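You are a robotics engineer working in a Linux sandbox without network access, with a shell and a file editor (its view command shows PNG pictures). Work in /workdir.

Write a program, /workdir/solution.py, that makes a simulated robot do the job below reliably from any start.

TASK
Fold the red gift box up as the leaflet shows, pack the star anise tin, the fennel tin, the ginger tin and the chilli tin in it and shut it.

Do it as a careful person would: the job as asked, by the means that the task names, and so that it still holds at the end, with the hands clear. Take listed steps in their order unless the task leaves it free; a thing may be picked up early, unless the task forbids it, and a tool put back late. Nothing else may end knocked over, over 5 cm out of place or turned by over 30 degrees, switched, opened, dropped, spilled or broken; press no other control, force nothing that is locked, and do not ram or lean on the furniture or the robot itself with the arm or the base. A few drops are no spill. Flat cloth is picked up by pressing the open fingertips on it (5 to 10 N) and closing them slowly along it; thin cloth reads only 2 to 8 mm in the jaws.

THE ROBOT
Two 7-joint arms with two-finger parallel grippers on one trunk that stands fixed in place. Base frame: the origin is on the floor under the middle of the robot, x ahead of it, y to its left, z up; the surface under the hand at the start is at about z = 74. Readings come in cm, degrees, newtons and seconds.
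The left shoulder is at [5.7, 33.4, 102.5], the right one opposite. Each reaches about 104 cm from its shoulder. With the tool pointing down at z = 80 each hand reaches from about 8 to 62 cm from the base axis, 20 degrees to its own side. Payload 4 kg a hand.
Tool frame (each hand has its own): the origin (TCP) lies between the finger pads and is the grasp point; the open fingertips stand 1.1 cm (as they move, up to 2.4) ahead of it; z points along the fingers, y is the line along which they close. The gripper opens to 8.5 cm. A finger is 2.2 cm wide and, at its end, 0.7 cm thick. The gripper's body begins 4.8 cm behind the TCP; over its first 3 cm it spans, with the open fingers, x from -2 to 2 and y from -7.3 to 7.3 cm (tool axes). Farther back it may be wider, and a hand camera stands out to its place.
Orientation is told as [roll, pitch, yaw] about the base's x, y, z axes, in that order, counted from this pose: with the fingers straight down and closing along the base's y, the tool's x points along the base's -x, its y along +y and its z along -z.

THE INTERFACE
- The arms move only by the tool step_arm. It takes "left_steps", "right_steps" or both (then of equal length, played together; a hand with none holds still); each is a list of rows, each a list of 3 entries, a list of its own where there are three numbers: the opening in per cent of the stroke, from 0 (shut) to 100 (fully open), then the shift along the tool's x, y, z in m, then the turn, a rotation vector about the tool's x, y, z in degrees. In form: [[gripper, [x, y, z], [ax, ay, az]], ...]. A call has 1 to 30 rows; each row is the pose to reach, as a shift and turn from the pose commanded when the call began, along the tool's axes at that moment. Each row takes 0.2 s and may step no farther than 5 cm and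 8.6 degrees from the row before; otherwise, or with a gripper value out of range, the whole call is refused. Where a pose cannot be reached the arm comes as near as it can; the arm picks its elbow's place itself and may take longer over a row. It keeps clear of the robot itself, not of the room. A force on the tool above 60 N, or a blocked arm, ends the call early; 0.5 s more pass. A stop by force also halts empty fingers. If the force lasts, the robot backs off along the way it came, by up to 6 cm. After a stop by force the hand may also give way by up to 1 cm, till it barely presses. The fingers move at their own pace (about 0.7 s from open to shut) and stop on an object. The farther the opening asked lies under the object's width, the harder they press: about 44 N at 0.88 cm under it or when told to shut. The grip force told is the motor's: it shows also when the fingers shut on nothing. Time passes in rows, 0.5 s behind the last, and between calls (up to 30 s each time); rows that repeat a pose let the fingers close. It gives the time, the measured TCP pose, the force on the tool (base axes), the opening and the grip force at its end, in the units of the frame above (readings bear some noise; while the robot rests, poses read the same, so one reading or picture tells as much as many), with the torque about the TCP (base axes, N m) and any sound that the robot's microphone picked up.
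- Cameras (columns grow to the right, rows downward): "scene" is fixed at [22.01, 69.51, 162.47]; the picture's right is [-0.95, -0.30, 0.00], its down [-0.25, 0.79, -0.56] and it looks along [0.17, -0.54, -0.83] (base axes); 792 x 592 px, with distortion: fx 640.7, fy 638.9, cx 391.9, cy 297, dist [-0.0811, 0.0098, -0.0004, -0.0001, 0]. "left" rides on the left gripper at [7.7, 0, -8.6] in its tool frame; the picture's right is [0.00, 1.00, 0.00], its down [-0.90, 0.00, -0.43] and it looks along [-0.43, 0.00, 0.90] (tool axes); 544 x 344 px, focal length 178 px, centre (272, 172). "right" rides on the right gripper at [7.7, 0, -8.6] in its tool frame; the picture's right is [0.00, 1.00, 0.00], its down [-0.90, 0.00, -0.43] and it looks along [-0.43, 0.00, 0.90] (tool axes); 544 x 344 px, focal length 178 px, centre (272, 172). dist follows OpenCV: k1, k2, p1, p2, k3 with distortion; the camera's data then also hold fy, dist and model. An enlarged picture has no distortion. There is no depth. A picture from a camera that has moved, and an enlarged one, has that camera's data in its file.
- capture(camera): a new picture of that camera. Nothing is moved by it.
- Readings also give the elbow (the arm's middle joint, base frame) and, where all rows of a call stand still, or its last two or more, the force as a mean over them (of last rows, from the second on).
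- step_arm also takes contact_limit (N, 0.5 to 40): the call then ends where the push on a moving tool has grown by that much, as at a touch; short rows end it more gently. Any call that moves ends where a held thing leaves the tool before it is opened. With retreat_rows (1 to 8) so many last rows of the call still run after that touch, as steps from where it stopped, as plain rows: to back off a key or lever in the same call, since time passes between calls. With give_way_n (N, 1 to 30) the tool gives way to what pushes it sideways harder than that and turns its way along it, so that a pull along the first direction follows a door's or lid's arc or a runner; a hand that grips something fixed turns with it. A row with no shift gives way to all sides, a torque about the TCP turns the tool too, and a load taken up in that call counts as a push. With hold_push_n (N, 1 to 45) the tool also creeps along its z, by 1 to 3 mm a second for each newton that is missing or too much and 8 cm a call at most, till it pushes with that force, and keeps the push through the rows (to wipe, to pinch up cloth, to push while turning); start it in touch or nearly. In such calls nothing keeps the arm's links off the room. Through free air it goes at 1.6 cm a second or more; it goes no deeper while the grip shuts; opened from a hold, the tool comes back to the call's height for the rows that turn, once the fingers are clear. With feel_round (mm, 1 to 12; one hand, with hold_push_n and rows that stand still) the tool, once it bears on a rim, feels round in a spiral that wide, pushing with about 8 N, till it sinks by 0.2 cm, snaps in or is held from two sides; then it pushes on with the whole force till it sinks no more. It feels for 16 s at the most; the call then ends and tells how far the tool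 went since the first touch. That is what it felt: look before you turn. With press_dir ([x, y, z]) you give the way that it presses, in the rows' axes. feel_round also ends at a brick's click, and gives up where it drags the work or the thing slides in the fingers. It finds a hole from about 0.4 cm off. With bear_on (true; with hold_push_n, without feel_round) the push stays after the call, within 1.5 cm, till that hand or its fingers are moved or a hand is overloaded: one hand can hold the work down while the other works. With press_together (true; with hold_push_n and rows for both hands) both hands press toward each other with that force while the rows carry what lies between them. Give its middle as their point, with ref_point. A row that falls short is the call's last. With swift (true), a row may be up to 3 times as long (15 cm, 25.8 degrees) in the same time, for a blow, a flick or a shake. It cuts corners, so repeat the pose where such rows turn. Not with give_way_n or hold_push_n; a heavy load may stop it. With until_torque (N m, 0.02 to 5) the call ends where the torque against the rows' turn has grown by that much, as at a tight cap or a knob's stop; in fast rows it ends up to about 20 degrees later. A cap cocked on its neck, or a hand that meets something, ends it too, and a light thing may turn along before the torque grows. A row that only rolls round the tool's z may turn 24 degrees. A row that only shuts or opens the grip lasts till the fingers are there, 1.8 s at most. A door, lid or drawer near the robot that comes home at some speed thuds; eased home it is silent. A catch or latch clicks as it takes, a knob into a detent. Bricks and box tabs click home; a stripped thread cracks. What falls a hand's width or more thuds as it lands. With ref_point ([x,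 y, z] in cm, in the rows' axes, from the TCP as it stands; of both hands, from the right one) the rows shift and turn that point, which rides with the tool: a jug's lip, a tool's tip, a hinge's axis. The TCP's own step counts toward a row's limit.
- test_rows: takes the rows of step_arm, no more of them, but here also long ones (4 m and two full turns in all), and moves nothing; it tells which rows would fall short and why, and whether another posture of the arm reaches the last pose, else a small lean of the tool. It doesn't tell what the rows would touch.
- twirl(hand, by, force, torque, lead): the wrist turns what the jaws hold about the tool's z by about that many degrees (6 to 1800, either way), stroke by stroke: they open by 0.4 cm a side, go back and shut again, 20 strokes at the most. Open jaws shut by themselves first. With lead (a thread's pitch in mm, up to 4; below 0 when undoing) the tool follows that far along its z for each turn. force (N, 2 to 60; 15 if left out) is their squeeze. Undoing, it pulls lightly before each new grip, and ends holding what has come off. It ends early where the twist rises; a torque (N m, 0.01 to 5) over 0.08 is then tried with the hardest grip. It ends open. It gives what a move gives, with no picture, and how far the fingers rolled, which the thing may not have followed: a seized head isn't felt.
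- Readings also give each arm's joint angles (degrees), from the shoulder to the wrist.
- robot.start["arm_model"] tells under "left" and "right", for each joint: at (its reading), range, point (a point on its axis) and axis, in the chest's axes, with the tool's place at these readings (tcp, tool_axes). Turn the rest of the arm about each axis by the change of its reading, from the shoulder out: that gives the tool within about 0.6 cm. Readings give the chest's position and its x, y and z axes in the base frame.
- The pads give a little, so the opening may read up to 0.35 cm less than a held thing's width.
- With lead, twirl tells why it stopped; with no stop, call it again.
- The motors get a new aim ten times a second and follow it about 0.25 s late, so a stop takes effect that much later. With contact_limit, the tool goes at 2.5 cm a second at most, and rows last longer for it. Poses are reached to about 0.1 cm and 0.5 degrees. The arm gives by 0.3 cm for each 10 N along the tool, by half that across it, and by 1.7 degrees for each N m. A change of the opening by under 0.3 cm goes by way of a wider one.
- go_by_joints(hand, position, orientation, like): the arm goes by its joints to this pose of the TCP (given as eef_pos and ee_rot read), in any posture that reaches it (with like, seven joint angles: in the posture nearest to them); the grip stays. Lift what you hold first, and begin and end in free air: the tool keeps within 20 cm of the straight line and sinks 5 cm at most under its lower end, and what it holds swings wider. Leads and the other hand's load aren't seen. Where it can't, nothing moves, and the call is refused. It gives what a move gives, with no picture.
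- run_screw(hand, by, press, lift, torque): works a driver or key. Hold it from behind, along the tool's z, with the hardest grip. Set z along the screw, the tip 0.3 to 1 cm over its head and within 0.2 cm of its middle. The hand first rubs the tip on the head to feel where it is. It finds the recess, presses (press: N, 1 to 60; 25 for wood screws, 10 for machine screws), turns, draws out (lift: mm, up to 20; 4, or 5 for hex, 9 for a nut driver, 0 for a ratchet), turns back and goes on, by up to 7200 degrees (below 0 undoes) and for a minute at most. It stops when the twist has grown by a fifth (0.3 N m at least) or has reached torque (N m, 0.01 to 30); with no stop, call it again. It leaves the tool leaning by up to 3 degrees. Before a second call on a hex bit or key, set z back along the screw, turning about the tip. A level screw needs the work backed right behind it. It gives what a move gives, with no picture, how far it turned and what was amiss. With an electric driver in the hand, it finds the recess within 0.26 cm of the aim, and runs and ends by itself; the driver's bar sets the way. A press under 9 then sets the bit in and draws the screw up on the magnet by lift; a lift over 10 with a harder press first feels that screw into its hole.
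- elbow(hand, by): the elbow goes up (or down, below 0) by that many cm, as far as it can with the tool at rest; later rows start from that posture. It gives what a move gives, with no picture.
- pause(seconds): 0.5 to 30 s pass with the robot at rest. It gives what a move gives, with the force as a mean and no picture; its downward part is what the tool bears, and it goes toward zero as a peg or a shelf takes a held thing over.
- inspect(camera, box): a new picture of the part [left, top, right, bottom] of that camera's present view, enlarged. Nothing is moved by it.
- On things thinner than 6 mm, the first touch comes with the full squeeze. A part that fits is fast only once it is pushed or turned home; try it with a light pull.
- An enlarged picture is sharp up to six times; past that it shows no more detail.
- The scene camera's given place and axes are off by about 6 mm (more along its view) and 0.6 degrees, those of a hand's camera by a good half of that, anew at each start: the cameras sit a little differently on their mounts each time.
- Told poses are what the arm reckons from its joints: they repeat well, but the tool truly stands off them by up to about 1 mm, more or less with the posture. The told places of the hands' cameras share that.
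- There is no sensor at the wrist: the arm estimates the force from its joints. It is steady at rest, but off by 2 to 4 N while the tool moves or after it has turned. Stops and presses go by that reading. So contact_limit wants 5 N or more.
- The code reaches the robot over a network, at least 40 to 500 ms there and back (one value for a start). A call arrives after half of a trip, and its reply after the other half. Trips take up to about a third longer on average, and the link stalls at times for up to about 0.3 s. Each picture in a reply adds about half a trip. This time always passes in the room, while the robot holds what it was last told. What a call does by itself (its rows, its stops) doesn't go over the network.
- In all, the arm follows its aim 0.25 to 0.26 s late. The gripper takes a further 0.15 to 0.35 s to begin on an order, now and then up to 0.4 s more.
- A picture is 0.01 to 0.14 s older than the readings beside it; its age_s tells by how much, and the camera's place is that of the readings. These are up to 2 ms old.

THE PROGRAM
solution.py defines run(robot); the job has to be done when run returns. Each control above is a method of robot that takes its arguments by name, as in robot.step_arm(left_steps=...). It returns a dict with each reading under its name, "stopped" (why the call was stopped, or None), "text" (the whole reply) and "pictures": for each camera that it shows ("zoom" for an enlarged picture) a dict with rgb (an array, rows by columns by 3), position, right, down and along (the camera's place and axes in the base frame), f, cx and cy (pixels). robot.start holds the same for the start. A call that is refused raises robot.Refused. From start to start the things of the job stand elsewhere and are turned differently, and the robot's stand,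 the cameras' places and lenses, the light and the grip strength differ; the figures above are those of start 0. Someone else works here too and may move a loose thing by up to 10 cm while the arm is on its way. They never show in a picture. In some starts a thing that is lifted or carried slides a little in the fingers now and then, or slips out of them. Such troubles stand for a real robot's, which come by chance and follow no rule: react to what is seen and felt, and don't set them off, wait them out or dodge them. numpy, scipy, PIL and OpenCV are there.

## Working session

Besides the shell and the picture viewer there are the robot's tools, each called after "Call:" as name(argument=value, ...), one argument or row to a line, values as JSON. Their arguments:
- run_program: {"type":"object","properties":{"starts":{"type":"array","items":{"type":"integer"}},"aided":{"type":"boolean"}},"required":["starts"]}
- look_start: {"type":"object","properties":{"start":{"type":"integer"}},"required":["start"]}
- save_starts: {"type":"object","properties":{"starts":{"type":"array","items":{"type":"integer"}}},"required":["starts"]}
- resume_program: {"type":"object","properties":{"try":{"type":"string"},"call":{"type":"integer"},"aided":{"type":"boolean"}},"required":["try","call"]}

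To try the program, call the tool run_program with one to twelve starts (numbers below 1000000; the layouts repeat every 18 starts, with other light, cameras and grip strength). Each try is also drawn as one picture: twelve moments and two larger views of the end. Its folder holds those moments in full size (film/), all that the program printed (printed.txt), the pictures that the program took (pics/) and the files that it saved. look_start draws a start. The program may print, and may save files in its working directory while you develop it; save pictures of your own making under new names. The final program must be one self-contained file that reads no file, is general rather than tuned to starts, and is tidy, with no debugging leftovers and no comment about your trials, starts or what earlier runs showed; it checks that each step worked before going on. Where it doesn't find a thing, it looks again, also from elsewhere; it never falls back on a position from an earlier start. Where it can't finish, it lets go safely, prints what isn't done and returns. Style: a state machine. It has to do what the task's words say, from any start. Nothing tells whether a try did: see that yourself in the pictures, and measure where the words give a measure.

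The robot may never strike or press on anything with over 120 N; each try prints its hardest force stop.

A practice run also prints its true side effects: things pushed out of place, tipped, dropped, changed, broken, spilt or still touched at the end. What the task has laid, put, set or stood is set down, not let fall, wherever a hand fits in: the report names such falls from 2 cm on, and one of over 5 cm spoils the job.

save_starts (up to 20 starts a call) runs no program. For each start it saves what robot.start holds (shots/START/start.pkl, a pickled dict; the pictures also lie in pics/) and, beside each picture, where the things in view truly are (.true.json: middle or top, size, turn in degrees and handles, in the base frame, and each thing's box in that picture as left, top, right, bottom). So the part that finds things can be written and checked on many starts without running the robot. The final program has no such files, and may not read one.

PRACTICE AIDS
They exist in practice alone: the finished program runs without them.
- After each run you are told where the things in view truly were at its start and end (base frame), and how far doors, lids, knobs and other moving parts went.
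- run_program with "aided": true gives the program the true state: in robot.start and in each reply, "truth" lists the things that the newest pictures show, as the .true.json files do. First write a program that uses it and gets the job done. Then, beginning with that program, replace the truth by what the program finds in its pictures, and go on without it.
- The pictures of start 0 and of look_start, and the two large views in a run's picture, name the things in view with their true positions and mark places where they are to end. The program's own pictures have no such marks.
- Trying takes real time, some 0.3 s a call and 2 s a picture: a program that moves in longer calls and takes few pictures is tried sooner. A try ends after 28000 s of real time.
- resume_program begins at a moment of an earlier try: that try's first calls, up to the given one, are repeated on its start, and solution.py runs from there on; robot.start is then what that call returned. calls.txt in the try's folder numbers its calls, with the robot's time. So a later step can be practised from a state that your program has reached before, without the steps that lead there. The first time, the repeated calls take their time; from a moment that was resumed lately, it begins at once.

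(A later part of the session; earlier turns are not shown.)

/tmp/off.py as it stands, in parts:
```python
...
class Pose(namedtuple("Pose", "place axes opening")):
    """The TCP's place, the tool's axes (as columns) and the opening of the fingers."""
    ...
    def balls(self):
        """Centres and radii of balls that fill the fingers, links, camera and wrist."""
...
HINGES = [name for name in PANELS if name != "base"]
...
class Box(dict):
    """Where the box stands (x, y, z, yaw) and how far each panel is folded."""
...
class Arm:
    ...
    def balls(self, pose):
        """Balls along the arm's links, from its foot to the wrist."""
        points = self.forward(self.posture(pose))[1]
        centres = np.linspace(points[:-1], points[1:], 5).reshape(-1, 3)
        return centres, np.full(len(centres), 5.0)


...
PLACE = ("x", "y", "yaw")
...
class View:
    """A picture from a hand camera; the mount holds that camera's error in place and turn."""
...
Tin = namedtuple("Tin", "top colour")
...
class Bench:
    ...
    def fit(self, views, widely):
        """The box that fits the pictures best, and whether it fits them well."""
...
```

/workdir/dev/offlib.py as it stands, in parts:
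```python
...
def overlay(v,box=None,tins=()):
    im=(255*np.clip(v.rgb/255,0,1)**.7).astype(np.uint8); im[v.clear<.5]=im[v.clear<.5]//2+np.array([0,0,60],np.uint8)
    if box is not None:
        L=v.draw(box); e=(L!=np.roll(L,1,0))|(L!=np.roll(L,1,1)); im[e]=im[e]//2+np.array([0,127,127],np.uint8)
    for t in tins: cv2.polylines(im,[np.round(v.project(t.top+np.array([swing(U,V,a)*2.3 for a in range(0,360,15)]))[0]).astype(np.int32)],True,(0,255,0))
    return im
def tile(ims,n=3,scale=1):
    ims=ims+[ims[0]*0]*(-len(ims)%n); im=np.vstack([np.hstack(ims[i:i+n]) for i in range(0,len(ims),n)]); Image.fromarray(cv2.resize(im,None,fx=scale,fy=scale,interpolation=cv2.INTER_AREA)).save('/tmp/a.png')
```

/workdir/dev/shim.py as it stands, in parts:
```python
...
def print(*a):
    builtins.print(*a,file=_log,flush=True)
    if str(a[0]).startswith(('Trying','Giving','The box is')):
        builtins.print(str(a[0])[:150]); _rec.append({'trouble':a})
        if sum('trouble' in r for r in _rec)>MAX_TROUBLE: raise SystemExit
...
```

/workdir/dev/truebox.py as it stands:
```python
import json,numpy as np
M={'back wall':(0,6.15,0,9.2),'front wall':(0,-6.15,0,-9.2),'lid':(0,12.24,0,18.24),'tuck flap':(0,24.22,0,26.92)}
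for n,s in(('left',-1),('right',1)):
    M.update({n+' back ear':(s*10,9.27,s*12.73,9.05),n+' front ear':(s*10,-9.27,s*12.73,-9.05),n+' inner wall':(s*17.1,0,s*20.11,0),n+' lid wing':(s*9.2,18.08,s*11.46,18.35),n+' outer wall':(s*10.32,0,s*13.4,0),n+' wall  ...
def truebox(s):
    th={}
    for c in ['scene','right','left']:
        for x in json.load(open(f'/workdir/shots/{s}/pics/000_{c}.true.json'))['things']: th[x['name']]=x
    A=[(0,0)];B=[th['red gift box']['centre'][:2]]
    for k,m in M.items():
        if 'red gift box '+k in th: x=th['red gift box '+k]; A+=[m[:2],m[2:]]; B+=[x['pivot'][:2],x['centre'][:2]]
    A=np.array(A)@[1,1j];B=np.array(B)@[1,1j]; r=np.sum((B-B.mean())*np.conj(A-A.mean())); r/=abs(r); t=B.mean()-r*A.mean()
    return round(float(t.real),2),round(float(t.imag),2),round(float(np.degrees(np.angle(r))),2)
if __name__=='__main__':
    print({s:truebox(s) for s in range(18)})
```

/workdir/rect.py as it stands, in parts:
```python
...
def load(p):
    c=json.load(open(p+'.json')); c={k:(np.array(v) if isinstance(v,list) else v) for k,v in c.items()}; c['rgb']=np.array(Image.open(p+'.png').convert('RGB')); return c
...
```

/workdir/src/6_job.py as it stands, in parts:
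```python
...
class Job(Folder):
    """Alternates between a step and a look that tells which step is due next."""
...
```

```bash
cd /workdir; cat dev/shim.py mk.sh off.sh sheet.py ed.py; cat runs/058_start3/log.txt | cut -c1-220 | head -60
```

```text
# ===== dev shim =====
import pickle, builtins, time, traceback
np.set_printoptions(precision=2,suppress=True,linewidth=200)
_log=open('log.txt','w'); _rec=[]; _th={}; _J=[]; _n=[0]; STOP_AFTER=None; MAX_TROUBLE=4
def print(*a):
    builtins.print(*a,file=_log,flush=True)
    if str(a[0]).startswith(('Trying','Giving','The box is')):
        builtins.print(str(a[0])[:150]); _rec.append({'trouble':a})
        if sum('trouble' in r for r in _rec)>MAX_TROUBLE: raise SystemExit
def _tn(k):
    return 'red gift box '+{'front':'front wall','back':'back wall','tuck':'tuck flap'}.get(k,k).replace('outer','outer wall').replace('inner','inner wall').replace(' top',' wall top').replace('wing','lid wing')
def _ab(k): return ''.join(w[0] for w in k.split()) if ' ' in k else k[0].upper()
def _truth():
    t={k:_th[_tn(k)]['now'] for k in HINGES if _tn(k) in _th}
    if 'red gift box' in _th:
        x=_th['red gift box']; t.update(x=x['centre'][0],y=x['centre'][1],yaw=x['yaw'])
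        for k,o in(('back',0),('lid',0),('front',180),('left outer',90),('right outer',-90)):
            if _tn(k) in _th: a=_th[_tn(k)]['axis']; t['yaw']=x['yaw']+float(np.clip(wrap(np.degrees(np.arctan2(a[1],a[0]))-o-x['yaw']),-.5,.5)); break
    return t
def _ts(): return ' '.join(f"{k if k in PLACE else _ab(k)}={v:.{1 if k in PLACE else 0}f}" for k,v in _truth().items() if abs(v)>2 and not(_J and any(k in side_hinges(s) for s in _J[0].locked)))
def _tins(): return {k[:2]:(*x['centre'],x['tilt']) for k,x in _th.items() if k.endswith(' tin')}
class Spy:
    def __init__(s,r): s.r=r; s.start=r.start; s.Refused=r.Refused
    def __getattr__(s,name):
        def call(**k):
            _n[0]+=1; r=getattr(s.r,name)(**k); t=r.get('truth',[]); t=t['things'] if isinstance(t,dict) else t
            if name not in('capture','inspect'): _th.clear()
            _th.update({x['name']:x for x in t})
            if name in('step_arm','go_by_joints'):
                h=k.get('hand') or ('left' if 'left_steps' in k else 'right'); fs=[f for f in traceback.extract_stack() if f.name not in('call','send','play','move','travel','grip','by_joints')][-1]
                print('  .',_n[0],name[0],h[0],fs.name,fs.lineno,'F',np.round(r.get(h+'_mean force',r[h+'_force'])).astype(int),'w',r[h+'_grip_width'],r[h+'_grip_force'],_ts(),_tins() if 'tin' in fs.name else '','q',np.round(r[h+'_joint angles']).astype(int).tolist())
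                for l in r['text'].split('\n'):
                    if not l.startswith(('left_','right_','time_s','chest','stops so')) and 'joints allow' not in l: print('  !',_n[0],fs.name,l[:200])
            return r
        return call
_view=Bench.view
def view(s,hand,points=None):
    v=_view(s,hand,points); v.meta=dict(hand=hand,n=_n[0],place=v.told_place,f=v.focal,poses=[tuple(s.hands.measured(h)) for h in HANDS]); return v
Bench.view=view
def _state(s): return dict(box=s.box and dict(s.box),expected=dict(s.expected),locked=set(s.locked),mounts={h:m.tolist() for h,m in s.mounts.items()},far_limit=s.far_limit and float(s.far_limit),loose_tins=[[np.asarray(x).tolist() for x in t] for t in s.loose_tins],packed_tins=[[np.asarray(x).tolist() for x in t] for t in s.packed_tins])
def _note(kind,views,**k): _rec.append(dict(kind=kind,n=_n[0],views=[v.meta for v in views],state=_state(_J[0]),truth=_truth(),tins=_tins(),**k))
_refine=refine
def refine(views,box,spreads,*a,**k):
    b,sh=_refine(views,box,spreads,*a,**k); t=_truth(); kind=traceback.extract_stack()[-2].name; _note(kind,views,got=dict(b)); m=sum(v.missing(b) for v in views)
    print(' ',kind,_n[0],f'share {sh:.2f} miss {m[0]:.0f}/{m[1]:.0f} err',np.array([b[k]-t.get(k,np.nan) for k in PLACE]),' '.join(f'{_ab(k)}:{b[k]:.0f}/{t[k]:.0f}' for k in HINGES if k in t and abs(b[k]-t[k])>2.5 and kind!='approach'),'|',_ts() if kind=='fit' else '',(np.array(a[0]).ravel(),round(b['z'],2)) if a else '')
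    return b,sh
_ft=find_tins
def find_tins(views,*a,**k):
    T=_ft(views,*a,**k); P=np.array(list(_tins().values())).reshape(-1,4); _note('tins',views,args=a)
    print('  tins',_n[0],len(T),cdist([t.top[:2] for t in T],P[:,:2]).min(1) if len(P) and T else ''); return T
def run(robot,state=None,n0=0):
    if state: robot.start['arm_model']=state.pop('arm_model'); robot.start.update({'chest position':[0,0,102.47],'chest axes':np.eye(3)}); _n[0]=n0
    j=Job(Spy(robot)); _J.append(j); t0=time.time()
    if state:
        j.__dict__.update(state); j.box=Box(j.box); j.mounts={h:np.array(m) for h,m in j.mounts.items()}
        j.loose_tins,j.packed_tins=([Tin(np.array(t[0]),np.array(t[1],np.float32),*t[2:]) for t in T] for T in(j.loose_tins,j.packed_tins))
        for h in HANDS:
            if j.hands.aim[h].opening<.1: j.hands.aim[h]=j.hands.aim[h].opened(0.)
    def wrapd(st,f):
        def g(*a):
            if st is not State.LOOK:
                print('STEP',st.name,*a,'call',_n[0],'t',j.hands.reading['time_s']); _rec.append(dict(kind='step',step=st.name,args=a,n=_n[0],state=_state(j)))
                if st.name==STOP_AFTER: raise SystemExit
            f(*a)
        return g
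    j.actions={st:wrapd(st,f) for st,f in j.actions.items()}
    try: j.run()
    except SystemExit: pass
    finally: print('END',_ts(),_tins(),'real',round(time.time()-t0),'cpu',round(time.process_time())); pickle.dump(_rec,open('rec.pkl','wb'))
#!/bin/bash
# ./mk.sh [shim files...] : solution.py = src parts + given files (use - for stdin)
cd /workdir; cat src/[1-9]_*.py "$@" > solution.py
#!/bin/bash
cd /workdir; cat src/[1-9]_*.py dev/offlib.py "$@" - > /tmp/off.py; python3 /tmp/off.py
import sys,glob,os
if os.path.exists("/tmp/a.png"): os.remove("/tmp/a.png")
from PIL import Image
import numpy as np
d=sorted(glob.glob('/workdir/runs/'+(sys.argv[1] if len(sys.argv)>1 else '')+'*'))[-1]
fs=[f for f in sorted(glob.glob(d+'/pics/*.png')) if '/000_' not in f]
if len(sys.argv)>2: fs=eval('fs['+sys.argv[2]+']') if ':' in sys.argv[2] else [fs[i] for i in eval('['+sys.argv[2]+']')]
nc=int(sys.argv[3]) if len(sys.argv)>3 else 3; w=int(sys.argv[4]) if len(sys.argv)>4 else 440
from PIL import ImageDraw
ims=[Image.open(f).convert('RGB') for f in fs]; h=max(w*i.height//i.width for i in ims)
W=Image.new('RGB',(w*min(nc,len(fs)),h*((len(fs)+nc-1)//nc)))
for i,(f,a) in enumerate(zip(fs,ims)):
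    a=a.resize((w,w*a.height//a.width),Image.LANCZOS).point(lambda v:255*(v/255)**.7); ImageDraw.Draw(a).text((2,2),f.split('/')[-1],fill=(255,255,0)); W.paste(a,(i%nc*w,i//nc*h))
W.save('/tmp/a.png'); print(d,len(fs))
def sub(f,a,b,n=1):
    import glob
    p=glob.glob('/workdir/src/'+f+'*')[0] if '/' not in f else f; s=open(p).read()
    assert s.count(a)>=1 and (n==0 or s.count(a)==n),(f,a[:60],s.count(a))
    open(p,'w').write(s.replace(a,b))
def cut(f,a,z,b):
    "replace from a up to (not including) z"
    import glob
    p=glob.glob('/workdir/src/'+f+'*')[0] if '/' not in f else f; s=open(p).read()
    assert s.count(a)==1,(f,a[:60],s.count(a)); i=s.index(a); k=s.index(z,i+1)
    open(p,'w').write(s[:i]+b+s[k:])
STEP SURVEY call 0 t 0.0
  . 1 s l settle_at 801 F [-2  2  0] w 8.51 0.0 x=47.7 y=26.7 yaw=34.8  q [4, 13, -4, 93, 4, 75, -30]
  . 2 s l settle_at 801 F [-2  1  0] w 0.0 31.3 x=47.7 y=26.7 yaw=34.8  q [7, 4, 14, 100, -1, 72, -147]
  . 4 s r settle_at 801 F [4 0 0] w 8.51 0.0 x=47.7 y=26.7 yaw=34.8  q [-9, 15, -26, 87, 11, 84, -37]
  . 5 s r settle_at 801 F [1 2 0] w 0.0 31.8 x=47.7 y=26.7 yaw=34.8  q [0, 5, -7, 99, 1, 72, -161]
  . 7 s r settle_at 801 F [4 2 2] w 0.0 31.1 x=47.7 y=26.7 yaw=34.8  q [12, 26, -37, 99, -1, 33, -74]
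  . 8 g r settle_at 803 F [3 2 2] w 0.0 31.2 x=47.7 y=26.7 yaw=34.8  q [37, 21, -1, 100, -29, 37, -50]
  . 9 s l settle_at 801 F [-6  1  0] w 0.0 31.6 x=47.7 y=26.7 yaw=34.8  q [-41, 23, -1, 97, -29, 76, 50]
  . 12 s r settle_at 801 F [3 2 2] w 0.0 31.3 x=47.7 y=26.7 yaw=34.8  q [49, 21, 16, 101, -40, 40, -125]
  . 13 g r settle_at 803 F [1 3 0] w 0.0 31.5 x=47.7 y=26.7 yaw=34.8  q [38, 21, 0, 100, -30, 37, -134]
  . 14 s l settle_at 801 F [-6  1  1] w 0.0 31.1 x=47.7 y=26.7 yaw=34.8  q [-30, 24, 15, 97, -34, 79, -30]
  . 15 g l settle_at 803 F [-5  2  0] w 0.0 31.8 x=47.7 y=26.7 yaw=34.8  q [-40, 23, 0, 97, -29, 76, -35]
  . 18 s r settle_at 801 F [2 2 2] w 0.0 31.0 x=47.7 y=26.7 yaw=34.8  q [0, 32, -56, 98, 22, 35, 44]
  . 19 s r settle_at 801 F [1 1 0] w 0.0 31.2 x=47.7 y=26.7 yaw=34.8  q [-5, 39, -69, 99, 39, 39, 84]
  . 20 g r settle_at 803 F [2 1 1] w 0.0 31.4 x=47.7 y=26.7 yaw=34.8  q [35, 22, -4, 99, -27, 37, 139]
  . 21 s l settle_at 801 F [-3  0  1] w 0.0 31.6 x=47.7 y=26.7 yaw=34.8  q [-29, 23, 15, 97, -34, 79, -116]
  . 22 g l settle_at 803 F [-2  1  1] w 0.0 32.1 x=47.7 y=26.7 yaw=34.8  q [-39, 23, 1, 97, -29, 76, -120]
  survey 24 share 0.84 miss 445/385263 err [-0.04  0.06  0.37]  |  (array([ 0.35,  0.18,  0.52, -0.23,  0.28, -0.09, -0.21, -0.13,  0.07,  0.3 ,  0.4 , -0.12]), 73.9)
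  tins 24 4 [0.18 0.27 0.39 0.63]
STEP FRONT_WALL call 24 t 69.6
  . 25 s r approach 891 F [ 3  1 -1] w 0.0 30.9 x=47.7 y=26.7 yaw=34.8  q [86, 58, 34, 87, -14, 3, 63]
  . 26 s l approach 891 F [-3  3 -2] w 0.0 31.3 x=47.7 y=26.7 yaw=34.8  q [-10, 45, -33, 86, 20, 58, -16]
  . 27 s l approach 891 F [-3  3 -2] w 0.0 31.4 x=47.7 y=26.7 yaw=34.8  q [-4, 53, -39, 81, 35, 59, 12]
  approach 29 share 0.72 miss 570/92318 err [ 0.08 -0.04  0.33]  |  
  . 30 s r hold 899 F [2 0 1] w 0.0 31.0 x=47.7 y=26.7 yaw=34.8  q [85, 62, 32, 87, -14, -1, 62]
  . 31 s r press 420 F [-1 -5 11] w 0.0 31.4 x=47.8 y=26.8 yaw=34.8  q [85, 64, 32, 87, -15, -4, 61]
Trying to raise the front wall: the box is not held
  . 32 s l let_go 916 F [-4  3 -2] w 0.0 31.5 x=47.9 y=27.0 yaw=34.8  q [-5, 47, -43, 75, 31, 70, 16]
  . 33 s r let_go 916 F [ 2  0 -1] w 0.0 31.7 x=46.0 y=25.6 yaw=34.8  q [91, 56, 34, 97, -14, -4, 61]
  . 34 s l settle_at 801 F [-5  1  0] w 0.0 31.0 x=46.0 y=25.6 yaw=34.8  q [-30, 27, -7, 90, -19, 76, -96]
  . 35 s l settle_at 801 F [-4  0  2] w 0.0 31.3 x=46.0 y=25.6 yaw=34.8  q [-37, 23, 4, 97, -30, 76, -119]
  . 36 s r settle_at 801 F [1 1 2] w 0.0 31.1 x=46.0 y=25.6 yaw=34.8  q [25, 25, -17, 99, -17, 33, 131]
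  . 37 g r settle_at 803 F [2 1 1] w 0.0 31.2 x=46.0 y=25.6 yaw=34.8  q [34, 21, -4, 100, -27, 36, 139]
  fit 39 share 0.72 miss 224/146723 err [0.04 0.01 0.13]  | x=46.0 y=25.6 yaw=34.8 
STEP FRONT_WALL call 39 t 107.8
  . 40 s r approach 891 F [2 0 0] w 0.0 31.2 x=46.0 y=25.6 yaw=34.8  q [88, 57, 35, 91, -12, 1, 60]
  . 41 s l approach 891 F [-6  1 -1] w 0.0 31.4 x=46.0 y=25.6 yaw=34.8  q [-9, 44, -32, 88, 20, 57, -18]
  . 42 s l approach 891 F [-4  1 -1] w 0.0 31.5 x=46.0 y=25.6 yaw=34.8  q [-3, 52, -39, 84, 36, 57, 10]
  approach 44 share 0.71 miss 543/92542 err [ 0.06 -0.04  0.09]  |  
  . 45 s r hold 899 F [2 0 0] w 0.0 31.2 x=46.0 y=25.6 yaw=34.8  q [87, 61, 33, 90, -13, -3, 59]
  . 46 s r press 420 F [ 0 -5 14] w 0.0 31.6 x=46.1 y=25.7 yaw=34.8  q [87, 63, 34, 90, -13, -5, 58]
Trying to raise the front wall: the box is not held
  . 47 s l let_go 916 F [-5  2 -2] w 0.0 31.1 x=46.2 y=25.8 yaw=34.8  q [-4, 45, -42, 79, 31, 68, 14]
  . 48 s r let_go 916 F [2 0 1] w 0.0 31.4 x=44.9 y=24.8 yaw=34.8  q [94, 56, 36, 101, -13, -5, 58]
  . 49 s l settle_at 801 F [-3  0 -1] w 0.0 31.3 x=44.9 y=24.8 yaw=34.8  q [-29, 26, -5, 93, -20, 75, -96]
  . 50 s l settle_at 801 F [-3  0  0] w 0.0 31.5 x=44.9 y=24.8 yaw=34.8  q [-36, 21, 5, 100, -31, 75, -119]
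  . 51 s r settle_at 801 F [1 1 0] w 0.0 31.4 x=44.9 y=24.8 yaw=34.8  q [25, 24, -17, 101, -18, 33, 132]
  . 52 g r settle_at 803 F [0 2 0] w 0.0 30.8 x=44.9 y=24.8 yaw=34.8  q [34, 20, -4, 102, -28, 36, 141]
  fit 54 share 0.72 miss 210/149839 err [0.03 0.05 0.03]  | x=44.9 y=24.8 yaw=34.8 
STEP FRONT_WALL call 54 t 144.9
  . 55 s r approach 891 F [1 0 0] w 0.0 30.6 x=44.9 y=24.8 yaw=34.8  q [89, 56, 35, 93, -14, 1, 61]
  . 56 s l approach 891 F [-4  3 -1] w 0.0 31.0 x=44.9 y=24.8 yaw=34.8  q [-8, 43, -32, 90, 20, 56, -19]
  . 57 s l approach 891 F [-2  2 -1] w 0.0 31.5 x=44.9 y=24.8 yaw=34.8  q [-1, 50, -37, 86, 34, 56, 10]
  approach 59 share 0.74 miss 575/92299 err [ 0.04 -0.03  0.01]  |  
  . 60 s r hold 899 F [2 0 1] w 0.0 31.3 x=44.9 y=24.8 yaw=34.8  q [89, 61, 34, 93, -14, -4, 60]
  . 61 s r press 420 F [ 0 -4 12] w 0.0 31.5 x=45.0 y=25.0 yaw=34.8  q [89, 62, 34, 93, -15, -6, 59]
Trying to raise the front wall: the box is not held
  . 62 s l let_go 916 F [-5  2  0] w 0.0 31.5 x=45.1 y=25.1 yaw=34.8  q [-3, 44, -41, 80, 30, 67, 13]
  . 63 s r let_go 916 F [2 1 1] w 0.0 31.0 x=43.8 y=24.1 yaw=34.8  q [93, 54, 33, 103, -37, -8, 82]
  . 64 s l settle_at 801 F [-3  1  1] w 0.0 30.9 x=43.8 y=24.1 yaw=34.8  q [-27, 24, -3, 96, -21, 74, -95]
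```

```bash
cd /workdir; ls runs/058_start3 runs/058_start2; sed -n 28,34p runs/058_start3/calls.txt | cut -c1-400; grep -n 'press 420' runs/058_start2/log.txt | cut -c1-200; grep '  !' runs/058_start2/log.txt | cut -c1-220 | head -40; tail -2 runs/058_start2/log.txt
```

```text
runs/058_start2:
calls.txt
film
film.png
log.txt
pics
printed.txt
rec.pkl
solution.py

runs/058_start3:
calls.txt
film
film.png
log.txt
pics
printed.txt
rec.pkl
solution.py
28 85.5 s capture
29 85.8 s capture
30 87.2 s step_arm
31 88.8 s step_arm
32 91.4 s step_arm
33 93.2 s step_arm
34 100.7 s step_arm
24:  . 29 s l press 420 F [ 1  9 21] w 0.0 15.5 x=33.5 y=16.3 yaw=-82.0  q [-55, 61, -40, 134, -42, 13, 62]
55:  . 63 s r press 420 F [-4 -5 18] w 0.0 9.6 x=31.9 y=28.0 yaw=-90.0  q [37, 53, -14, 96, -66, 16, 109]
70:  . 79 s r press 420 F [-4 -3 16] w 0.0 10.1 lbe=46 rfe=-45 x=31.9 y=28.0 yaw=-90.0  q [60, 45, 3, 97, -4, 38, 126]
100:  . 111 s r press 420 F [-4 -3 14] w 0.0 9.7 lfe=-45 rfe=-45 rw=-14 x=43.0 y=27.9 yaw=-90.0  q [56, 52, 14, 82, -15, 48, 97]
115:  . 127 s r press 420 F [-4 -3 15] w 0.0 10.0 lbe=5 rfe=-45 x=43.5 y=28.0 yaw=-91.1  q [56, 52, 14, 82, -15, 49, 96]
129:  . 142 s l press 420 F [-2  0 13] w 0.0 9.9 lfe=84 lbe=85 rfe=-45 x=43.5 y=28.0 yaw=-91.1  q [-16, 38, 7, 114, -9, 27, -105]
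143:  . 157 s l press 420 F [-2  1 14] w 0.0 10.2 lfe=84 lbe=85 rw=-14 x=43.6 y=28.1 yaw=-91.1  q [-16, 38, 7, 115, -10, 28, -104]
157:  . 172 s l press 420 F [-2  4 20] w 0.0 10.1 F=89 B=61 lfe=84 lbe=85 rfe=82 x=43.6 y=28.1 yaw=-91.1  q [-54, 57, -46, 113, 11, 34, 102]
186:  . 200 s r press 420 F [-4 -4 16] w 0.0 10.2 lfe=84 lbe=82 rfe=90 rbe=90 ro=90 rt=90 ri=90 rw=-14 x=43.4 y=28.4 yaw=-92.3  q [52, 55, -5, 60, 5, 65, 122]
200:  . 215 s r press 420 F [-3 -4 18] w 0.0 9.8 F=87 B=90 x=43.5 y=28.5 yaw=-92.3  q [46, 55, -4, 87, -57, 21, 92]
225:  . 239 s l press 420 F [-3 -2 17] w 0.0 16.1 lfe=90 lbe=90 lo=90 lt=95 li=86 x=43.6 y=28.7 yaw=-92.3  q [14, 30, 31, 118, -25, 38, -144]
252:  . 266 s r press 420 F [-6 -5 20] w 0.0 10.0 F=87 B=88 x=43.9 y=16.0 yaw=-90.0  q [50, 50, 0, 89, -16, 30, 143]
267:  . 281 s l press 420 F [-3  3 20] w 0.0 9.7 F=87 B=91 rw=-14 x=43.9 y=15.8 yaw=-90.0  q [6, 37, -11, 124, -29, 14, -139]
282:  . 296 s l press 420 F [-3  3 19] w 0.0 10.6 F=87 B=91 x=43.9 y=16.0 yaw=-90.5  q [5, 37, -11, 124, -30, 14, -138]
381:  . 392 s r press 420 F [-2 -1 13] w 0.0 10.2 F=87 B=85 L=-15 T=54 rw=91 x=43.9 y=16.1 yaw=-90.6  q [55, 41, 33, 108, -70, 46, -66]
  ! 195 roll_inner_wall heard: click, click
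  ! 234 roll_inner_wall heard: click, click
The box is folded, packed and shut.
END lw=89 rw=91 x=44.0 y=16.2 yaw=-90.6 {'st': (47.3, 19.7, 75.9, 0), 'fe': (47.1, 13.0, 75.9, 0), 'gi': (41.8, 19.7, 75.9, 0), 'ch': (41.8, 13.2, 75.9, 0)} real 1317 cpu 43
```

View /workdir/runs/058_start2/film.png

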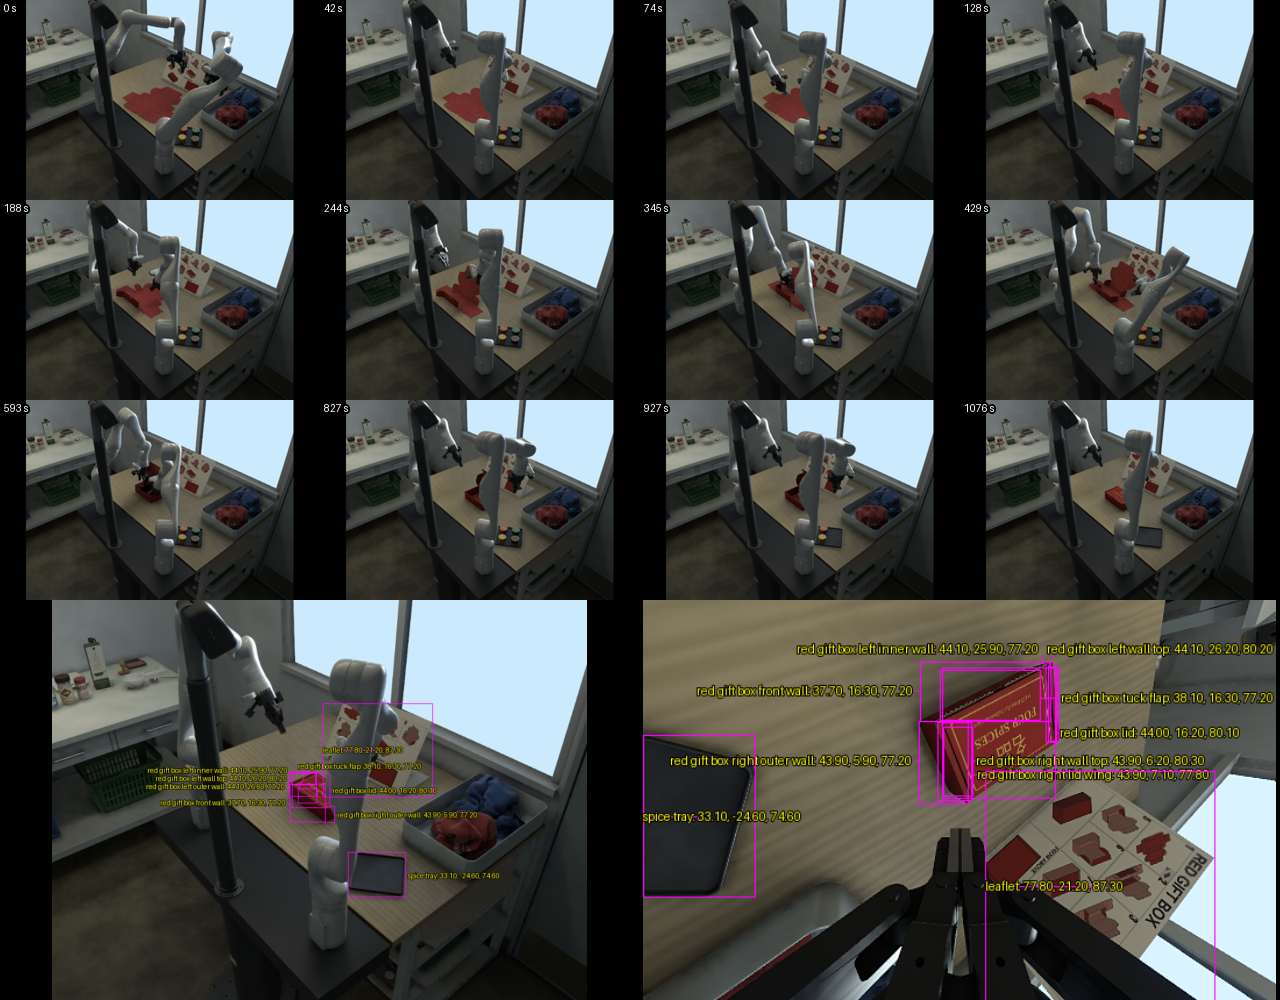

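```bash
cd /workdir; grep -n "hold_push" dev/*.py | cut -c1-260; grep -v '^  \.' runs/058_start2/log.txt | cut -c1-200; stat -c '%y %n' runs/058_start*/solution.py runs/058_start*/log.txt runs/058_start*/pics/00[0-2]*png | cut -c12-19,36-
```

```text
dev/lib0.py:33:            if s.last['stopped'] or 'hold_push_n' in kw or 'give_way_n' in kw:
dev/lib0.py:144:        s.b.move(**{h:(None,)},hold=5,hold_push_n=F,bear_on=True,press_dir=(R.T@-UP).tolist())
dev/st.py:141:    R=frame(-UP,(0,-1,0)); b.move(**{h:T((s*9.95,v0,6.8),R)}); b.move(**{h:(None,)},hold=5,hold_push_n=25); rep('press'); b.move(**{h:T((s*9.95,v0,12),R)}); rep('done',True)
dev/st.py:198:    b.move(left=(None,None,0),right=(None,None,0)); goto(b,o,*T((-s*13,-1,12),RH)); b.move(**{o:T((-s*10.6,-1,7),RH)},step=1.5); b.move(**{o:(None,)},hold=5,hold_push_n=25,bear_on=True,press_dir=(RH.T@-UP).tolist())
dev/st.py:206:    R=frame(-UP,(s,0,0)); b.move(**{h:T((s,-4.3,7),R)},step=1); b.move(**{h:(None,)},hold=5,hold_push_n=10); rep('press'); b.move(**{h:(b.cmd[h][0]+UP*12,)}); b.move(**{o:T((-s*14,-1,14),RH)}); rep('end')
STEP SURVEY call 0 t 0.0
  survey 23 share 0.85 miss 381/372129 err [0.08 0.08 0.11]  |  (array([ 0.14,  0.15,  0.65, -0.26, -0.15, -0.14, -0.03, -0.3 ,  0.66,  0.12, -0.21,  0.24]), 73.98)
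  tins 23 4 [0.3  0.21 0.5  0.4 ]
STEP FRONT_WALL call 23 t 65.2
  approach 27 share 0.63 miss 243/85214 err [-0.05  0.13 -0.11]  |  
  fit 43 share 0.85 miss 185/97607 err [0.09 0.11 0.25]  | lfe=-45 rfe=-45 x=33.6 y=16.3 yaw=-82.0 
STEP SLIDE 32 28 call 43 t 128.3
  approach 47 share 0.76 miss 291/65184 err [0.01 0.13 0.11]  |  
  fit 56 share 0.83 miss 199/105947 err [0.08 0.15 0.18]  | lfe=-45 rfe=-45 x=31.9 y=27.9 yaw=-90.0 
STEP HANDLE call 56 t 158.4
  approach 61 share 0.82 miss 431/145227 err [0.07 0.18 0.16]  |  
  fit 73 share 0.83 miss 215/108108 err [0.12 0.11 0.17]  | lfe=-45 lbe=46 rfe=-45 x=31.9 y=28.0 yaw=-90.0 
STEP BACK_WALL call 73 t 200.7
  approach 77 share 0.71 miss 108/63803 err [0.1  0.06 0.04]  |  
  fit 91 share 0.75 miss 358/109274 err [0.09 0.11 0.19] rw:0/-14 | lbe=5 rfe=-45 rw=-14 x=32.0 y=28.1 yaw=-90.0 
STEP SLIDE 43 28 call 91 t 246.6
  approach 95 share 0.64 miss 920/68630 err [0.05 0.1  0.15]  |  
  fit 104 share 0.83 miss 278/76381 err [ 0.11  0.17 -0.14] rw:0/-14 | lfe=-45 lbe=5 rfe=-45 rw=-14 x=43.0 y=27.9 yaw=-90.0 
STEP EAR left front call 104 t 277.1
  approach 109 share 0.79 miss 596/112115 err [-0.01  0.09 -0.11]  |  
  fit 120 share 0.88 miss 224/73063 err [ 0.1   0.11 -0.26] rw:0/-14 | lfe=84 rfe=-45 rw=-14 x=43.5 y=28.0 yaw=-91.1 
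STEP EAR left back call 120 t 321.8
  approach 125 share 0.72 miss 289/96468 err [ 0.07  0.05 -0.33]  |  
  fit 136 share 0.84 miss 275/87097 err [ 0.09  0.15 -0.19] rw:0/-14 | lfe=84 lbe=85 rfe=-45 rw=-14 x=43.5 y=28.0 yaw=-91.1 
STEP EAR right front call 136 t 363.7
  approach 140 share 0.84 miss 105/67346 err [ 0.04  0.11 -0.24]  |  
  fit 151 share 0.85 miss 246/84843 err [ 0.04  0.08 -0.  ] rw:0/-14 | lfe=84 lbe=85 rfe=82 rw=-14 x=43.6 y=28.1 yaw=-91.1 
STEP EAR right back call 151 t 403.8
  approach 155 share 0.73 miss 35/48241 err [0.08 0.07 0.19]  |  
  fit 165 share 0.86 miss 241/86385 err [0.05 0.08 0.02] rw:0/-14 | lfe=84 lbe=85 rfe=82 rbe=87 rw=-14 x=43.6 y=28.1 yaw=-91.1 
STEP SIDE_WALL right call 165 t 436.7
  approach 170 share 0.84 miss 38/110438 err [ 0.05  0.02 -0.3 ]  |  
  ! 195 roll_inner_wall heard: click, click
  fit 209 share 0.65 miss 438/107847 err [0.08 0.08 0.17] rw:0/-14 | lfe=84 lbe=82 rw=-14 x=43.4 y=28.4 yaw=-92.3 
STEP SIDE_WALL left call 209 t 547.7
  approach 213 share 0.64 miss 29/36625 err [0.08 0.06 0.27]  |  
  ! 234 roll_inner_wall heard: click, click
  fit 246 share 0.62 miss 412/97207 err [0.14 0.11 0.09] lt:90/94 rw:0/-14 | rw=-14 x=43.4 y=27.5 yaw=-91.7 
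  tins 246 0 
STEP SLIDE 44 16 call 246 t 635.9
  approach 250 share 0.56 miss 232/43940 err [ 0.13 -0.05  0.48]  |  
  fit 259 share 0.58 miss 464/92989 err [ 0.12  0.12 -0.32] lt:90/94 rw:0/-14 | rw=-14 x=43.9 y=15.9 yaw=-90.0 
  tins 259 0 
STEP WING left call 259 t 667.9
  approach 264 share 0.62 miss 0/26502 err [ 0.1   0.04 -0.18]  |  
  fit 275 share 0.58 miss 552/95966 err [ 0.15  0.07 -0.22] lt:90/93 rw:0/-14 | lw=89 rw=-14 x=43.9 y=15.8 yaw=-90.0 
  tins 275 0 
STEP WING right call 275 t 713.7
  approach 279 share 0.68 miss 113/27630 err [ 0.14  0.09 -0.17]  |  
  fit 289 share 0.64 miss 6/95634 err [ 0.13  0.1  -0.34] lt:90/93 li:90/86 | lw=89 rw=91 x=43.9 y=16.0 yaw=-90.0 
  tins 289 0 
STEP TUCK call 289 t 750.1
  approach 294 share 0.66 miss 2/28154 err [0.15 0.14 0.13]  |  
  fit 309 share 0.55 miss 261/87425 err [ 1.29  0.16 -0.18] li:90/87 | T=54 lw=89 rw=91 x=43.9 y=16.1 yaw=-90.5 
  fit 313 share 0.76 miss 0/21342 err [ 0.1   0.15 -0.02] li:90/87 | T=54 lw=89 rw=91 x=43.9 y=16.1 yaw=-90.5 
  tins 313 0 
STEP TIN star anise call 313 t 808.6
  tins 317 5 [ 0.28  0.16  0.16  0.11 23.15]
  tins 320 1 [0.11]
  fit 331 share 0.66 miss 391/87426 err [ 0.13  0.16 -0.06]  | T=54 lw=89 rw=91 x=43.9 y=16.1 yaw=-90.6 
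  tins 331 1 [0.16]
STEP TIN fennel call 331 t 868.6
  tins 335 5 [ 0.28  0.25  0.25  0.11 23.06]
  tins 338 1 [0.16]
  fit 349 share 0.65 miss 2764/87546 err [ 0.13  0.17 -0.05]  | T=54 lw=89 rw=91 x=43.9 y=16.1 yaw=-90.6 
  tins 349 2 [0.14 0.17]
STEP TIN ginger call 349 t 919.0
  tins 353 5 [ 0.16  0.28  0.    0.11 30.55]
  tins 356 1 [0.21]
  fit 367 share 0.65 miss 5566/86863 err [ 0.13  0.17 -0.05]  | T=54 lw=89 rw=91 x=43.9 y=16.1 yaw=-90.6 
  tins 367 3 [0.17 0.14 0.17]
STEP TIN chilli call 367 t 969.6
  tins 371 5 [ 0.16  0.11  0.15  0.14 30.55]
  tins 374 1 [0.1]
  fit 385 share 0.66 miss 6119/86727 err [ 0.12  0.16 -0.07]  | T=54 lw=89 rw=91 x=43.9 y=16.1 yaw=-90.6 
  tins 385 4 [0.2  0.09 0.13 0.2 ]
STEP LID call 385 t 1019.1
  approach 390 share 0.74 miss 329/18219 err [0.06 0.2  0.1 ]  |  
  fit 404 share 0.64 miss 914/42134 err [ 0.13  0.16 -0.08] lw:92/89 | lw=89 rw=91 x=44.0 y=16.2 yaw=-90.6 
The box is folded, packed and shut.
END lw=89 rw=91 x=44.0 y=16.2 yaw=-90.6 {'st': (47.3, 19.7, 75.9, 0), 'fe': (47.1, 13.0, 75.9, 0), 'gi': (41.8, 19.7, 75.9, 0), 'ch': (41.8, 13.2, 75.9, 0)} real 1317 cpu 43
06:23:01 runs/058_start2/solution.py
06:23:01 runs/058_start3/solution.py
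06:45:00 runs/058_start2/log.txt
06:26:27 runs/058_start3/log.txt
00:00:00 runs/058_start2/pics/000_left.png
00:00:00 runs/058_start2/pics/000_right.png
00:00:00 runs/058_start2/pics/000_scene.png
00:00:00 runs/058_start3/pics/000_left.png
00:00:00 runs/058_start3/pics/000_right.png
00:00:00 runs/058_start3/pics/000_scene.png
```

```bash
cd /workdir; ls runs/058_start2/pics | wc -l; ls runs/058_start2/pics | sed -n 1,24p | tr '\n' ' '; cat runs/058_start2/pics/$(ls runs/058_start2/pics | grep zoom.json | head -1); echo; cat dev/offlib.py; cat dev/mock.py; du -sh runs; df -h . | tail -1
```

```text
186
000_left.json 000_left.png 000_right.json 000_right.png 000_scene.json 000_scene.png 006_left.json 006_left.png 011_right.json 011_right.png 017_zoom.json 017_zoom.png 018_zoom.json 018_zoom.png 022_zoom.json 022_zoom.png 023_zoom.json 023_zoom.png 031_zoom.json 031_zoom.png 032_zoom.json 032_zoom.png 036_left.json 036_left.png {"position": [42.33, 40.76, 107.38], "right": [-0.0122, -0.869, 0.4945], "down": [-0.9565, 0.1544, 0.2478], "along": [-0.2918, -0.47, -0.833], "f": 259.7, "cx": 282.2, "cy": 250.7, "age_s": 0.034}
import sys,json,glob,pickle,time; sys.path[:0]=['/workdir','/workdir/dev']
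from rect import load
from truebox import truebox
from PIL import Image
np.set_printoptions(precision=2,suppress=True,linewidth=200)
def own(pic,opening):
    z=.9026*np.array(pic['along'])-.4305*np.array(pic['down']); y=np.array(pic['right']); R=np.stack([np.cross(y,z),y,z],1)
    return Pose(pic['position']-R@CAMERA_PLACE,R,opening)
def overlay(v,box=None,tins=()):
    im=(255*np.clip(v.rgb/255,0,1)**.7).astype(np.uint8); im[v.clear<.5]=im[v.clear<.5]//2+np.array([0,0,60],np.uint8)
    if box is not None:
        L=v.draw(box); e=(L!=np.roll(L,1,0))|(L!=np.roll(L,1,1)); im[e]=im[e]//2+np.array([0,127,127],np.uint8)
    for t in tins: cv2.polylines(im,[np.round(v.project(t.top+np.array([swing(U,V,a)*2.3 for a in range(0,360,15)]))[0]).astype(np.int32)],True,(0,255,0))
    return im
def tile(ims,n=3,scale=1):
    ims=ims+[ims[0]*0]*(-len(ims)%n); im=np.vstack([np.hstack(ims[i:i+n]) for i in range(0,len(ims),n)]); Image.fromarray(cv2.resize(im,None,fx=scale,fy=scale,interpolation=cv2.INTER_AREA)).save('/tmp/a.png')
# kinematic mock: reports reach margins and clearances per step
def layout(s):
    th={}
    for t in(s,s+18):
        for c in('scene','right','left'):
            for x in json.load(open(f'/workdir/shots/{t}/pics/000_{c}.true.json'))['things']: th[x['name']]=x
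    return th
class Mock:
    Refused=KeyError
    def __init__(s,n): s.start=pickle.load(open(f'/workdir/shots/{n}/start.pkl','rb'))
    def pause(s,**k): pass
class MH(Hands):
    log=None
    def measured(s,h): return s.aim[h] if hasattr(s,'aim') else super().measured(h)
    q7={'left':0,'right':0}
    def joints(s,h):
        q=s.arms[h].posture(s.aim[h]); q[6]=s.q7[h]+wrap(q[6]-s.q7[h]); return q
    def force(s,h): return np.array([0,0,50.])
    def send(s,paths,**o):
        s.clicks+=.3
        for h,P in paths.items():
            for p in P: s.log.append((h,p,s.aim[OTHER[h]]))
            for p in P[::8]+P[-1:]: s.aim[h]=p; s.q7={**s.q7,h:s.joints(h)[6]}
            s.aim[h]=P[-1]; w=P[-1].opening; s.reading[h+'_grip_width']=4.5 if w==3 else max(w,1)
    def press(s,h,f,keep=False): s.move(h,s.aim[h].shifted(-UP*.9))
    def by_joints(s,h,p): s.aim[h]=p
def mock(n,only=None,thr=12):
    global find_tins
    r=Mock(n); j=Job(r); j.hands=H=MH(r); th=layout(n); j.box=Box.flat(*truebox(n)); H.log=[]
    j.loose_tins=[Tin(np.array(th[k+' tin']['centre'])+UP*1.5,None) for k in TINS]; j.far_limit=j.box.dots()[:,0].max()-2
    T=np.array([t.top for t in j.loose_tins]); c=T.mean(0); a=unit(T[1]-T[0]); b=np.cross(UP,a); g=np.linspace(-8.25,8.25,17)
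    obs={'tray':np.array([c*(1,1,0)+(0,0,75.2)+a*x+b*y for x in g for y in g])}
    sx,sy,_=th['red t-shirt']['centre']; obs['tub']=np.array([(sx-11+x,sy+18-y,z) for x in range(30) for y in range(29) if x*y==0 for z in(78,82.5)])
    def approach(*P):
        for m in P: j.travel(*m)
        H.mark=len(H.log)
    j.approach=approach; j.pinch=lambda h,w:H.grip(h,0.); j.view=lambda *a:None; j.locate_tins=lambda v:j.overview('right',42,-28); j.next_tin=lambda:j.loose_tins[0]
    find_tins=lambda *a,**k:j.loose_tins[:1]
    j.stand_back()
    for _ in range(30):
        due=j.steps_due()
        if not due: break
        st,*a=due[0]; H.log=[]; msg=''; tins=list(j.loose_tins)
        if only and st not in only and st is not State.SLIDE: return
        try: j.actions[st](*a); j.box=j.box.but(j.expected); j.expected={}; j.stand_back()
        except Trouble as e: print(n,st.name,a,'TROUBLE',e); return
        if st is State.TIN: j.packed_tins.append(Tin(j.box.point((*TIN_SLOTS[len(j.packed_tins)],3.5)),None))
        L=H.log[::4]
        for h in HANDS:
            P=[p for k,p,_ in L if k==h]; A=H.arms[h]
            if P:
                q7=np.unwrap([A.posture(p)[6] for p in P],period=360)
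                if np.abs(q7).max()>178: msg+=f' {h} q7 {q7.min():.0f}..{q7.max():.0f}'
                A.low[6],A.high[6]=-300,300; e=[A.ease(p) for p in P]; i=int(np.argmin(e)); A.low[6],A.high[6]=-175,175
                if e[i]<thr: msg+=f' {h} ease {e[i]:.0f} @{i}/{len(P)} q{H.arms[h].posture(P[i]).round().astype(int).tolist()}'
        if st is not State.TIN and tins: obs['tins']=np.array([t.top+swing(U,V,x)*2.3 for t in tins for x in range(0,360,30)])
        else: obs.pop('tins',0)
        B=[p.balls() for _,p,_ in L]
        for k,Q in obs.items():
            d=min(gap(b,(Q,0)) for b in B)
            if d<2 and not(k=='tray' and st is State.TIN): msg+=f' {k} {d:.1f}'
        d=min(gap(b,o.balls()) for b,(_,_,o) in zip(B,L))
        if d<.8: msg+=f' hands {d:.1f}'
        if msg: print(n,st.name,a,len(H.log),msg)
457M	runs
/dev/vda        252G  2.0G   80G   3% /
```

```bash
cd /workdir; cat >> dev/offlib.py <<'E'
def recs(run): return pickle.load(open(f'/workdir/runs/{run}/rec.pkl','rb'))
_pj={}
def views_of(run,r):
    if run not in _pj:
        fs=sorted((f for f in glob.glob(f'/workdir/runs/{run}/pics/*.png') if '/000_' not in f),key=lambda f:int(f.split('/')[-1].split('_')[0]))
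        ns=[int(l.split()[0]) for l in open(f'/workdir/runs/{run}/calls.txt') if l.split()[-1] in('capture','inspect')]
        _pj[run]=dict(zip(ns[::-1],fs[::-1]))
    M={h:np.array(m) for h,m in r['state']['mounts'].items()}; out=[]
    for m in r['views']:
        p=load(_pj[run][m['n']]); assert np.abs(np.array(p['position'])-m['place']).max()<.1
        out.append(View(p,M[m['hand']],map(np.concatenate,zip(*(Pose(*q).balls() for q in m['poses'])))))
    return out
def job_of(r):
    j=Job.__new__(Job); j.__dict__.update(r['state']); j.box=j.box and Box(j.box)
    j.loose_tins,j.packed_tins=([Tin(np.array(t[0]),np.array(t[1],np.float32),*t[2:]) for t in T] for T in(j.loose_tins,j.packed_tins)); return j
def ab(k): return ''.join(w[0] for w in k.split()) if ' ' in k else k[0].upper()
def errs(b,t,thr=2.5): return str(np.array([b[k]-t.get(k,np.nan) for k in PLACE]))+' '+' '.join(f'{ab(k)}:{b[k]:.0f}/{t[k]:.0f}' for k in HINGES if k in t and abs(b[k]-t[k])>thr)
E
grep -n "def load" -A8 rect.py; ./off.sh <<'E'
run='058_start2'; R=[r for r in recs(run) if r.get('kind')=='fit' and r['n'] in(309,246,404)]
ims=[]
for r in R:
    vs=views_of(run,r); j=job_of(r); t0=time.time(); b,good=j.fit(vs,False); print(r['n'],good,errs(b,r['truth']),{k:round(b[k]) for k in('back','lid','tuck','front')},j.expected,j.box['back'],time.time()-t0)
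    ims+=[overlay(v,b) for v in vs]
tile(ims,2)
E
```

```text
3:def load(p):
4-    c=json.load(open(p+'.json')); c={k:(np.array(v) if isinstance(v,list) else v) for k,v in c.items()}; c['rgb']=np.array(Image.open(p+'.png').convert('RGB')); return c
5-def proj(c,P):
6-    d=P-c['position']; z=d@c['along']; x=d@c['right']/z; y=d@c['down']/z
7-    if 'dist' in c:
8-        k1,k2,p1,p2,k3=c['dist']; r2=x*x+y*y; g=1+k1*r2+k2*r2*r2+k3*r2**3
9-        x,y=x*g+2*p1*x*y+p2*(r2+2*x*x),y*g+p1*(r2+2*y*y)+2*p2*x*y
10-    return np.stack([c['f']*x+c['cx'],c.get('fy',c['f'])*y+c['cy']],-1)
11-if __name__=='__main__':Traceback (most recent call last):
  File "/tmp/off.py", line 1455, in <module>
    vs=views_of(run,r); j=job_of(r); t0=time.time(); b,good=j.fit(vs,False); print(r['n'],good,errs(b,r['truth']),{k:round(b[k]) for k in('back','lid','tuck','front')},j.expected,j.box['back'],time.time()-t0)
  File "/tmp/off.py", line 1444, in views_of
    p=load(_pj[run][m['n']]); assert np.abs(np.array(p['position'])-m['place']).max()<.1
  File "/workdir/rect.py", line 4, in load
    c=json.load(open(p+'.json')); c={k:(np.array(v) if isinstance(v,list) else v) for k,v in c.items()}; c['rgb']=np.array(Image.open(p+'.png').convert('RGB')); return c
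                ~~~~^^^^^^^^^^^
FileNotFoundError: [Errno 2] No such file or directory: '/workdir/runs/058_start2/pics/288_zoom.png.json'
```

View /tmp/a.png

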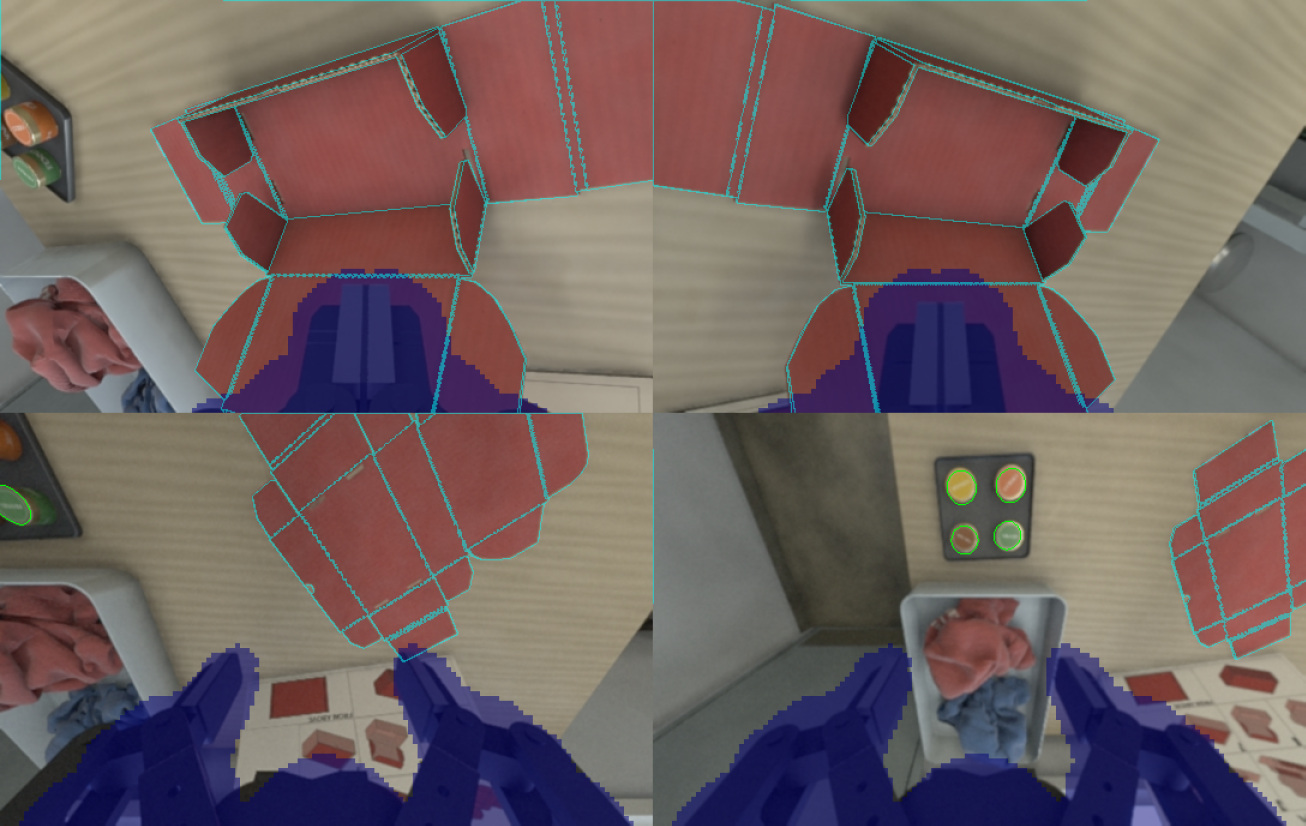

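```bash
cd /workdir; rm /tmp/a.png; sed -i "s/p=load(_pj\[run\]\[m\['n'\]\])/p=load(_pj[run][m['n']][:-4])/" dev/offlib.py; ./off.sh <<'E'
run='058_start2'; R=[r for r in recs(run) if r.get('kind')=='fit' and r['n'] in(309,246,404)]
ims=[]
for r in R:
    vs=views_of(run,r); j=job_of(r); t0=time.time(); b,good=j.fit(vs,False); print(r['n'],good,errs(b,r['truth']),{k:round(b[k]) for k in('back','lid','tuck','front')},j.expected,j.box['back'],time.time()-t0)
    ims+=[overlay(v,b) for v in vs]
tile(ims,2)
E
```

```text
246 True [0.14 0.11 0.09] lt:90/94 rw:0/-14 {'back': 88, 'lid': 0, 'tuck': 0, 'front': 87} {'left outer': 90, 'left top': 90, 'left inner': 90, 'left front ear': 90, 'left back ear': 90, 'front': 88, 'back': 88} 88.0 1.205822229385376
309 False [ 1.29  0.16 -0.18] li:90/87 {'back': 96, 'lid': -24, 'tuck': 53, 'front': 77} {'lid': -18, 'tuck': 53} 93.55815945387887 1.2411139011383057
404 True [ 0.13  0.16 -0.08] lw:92/89 {'back': 91, 'lid': 132, 'tuck': 90, 'front': 86} {'lid': 90, 'tuck': 90} 86.06946266863628 0.9564032554626465
```

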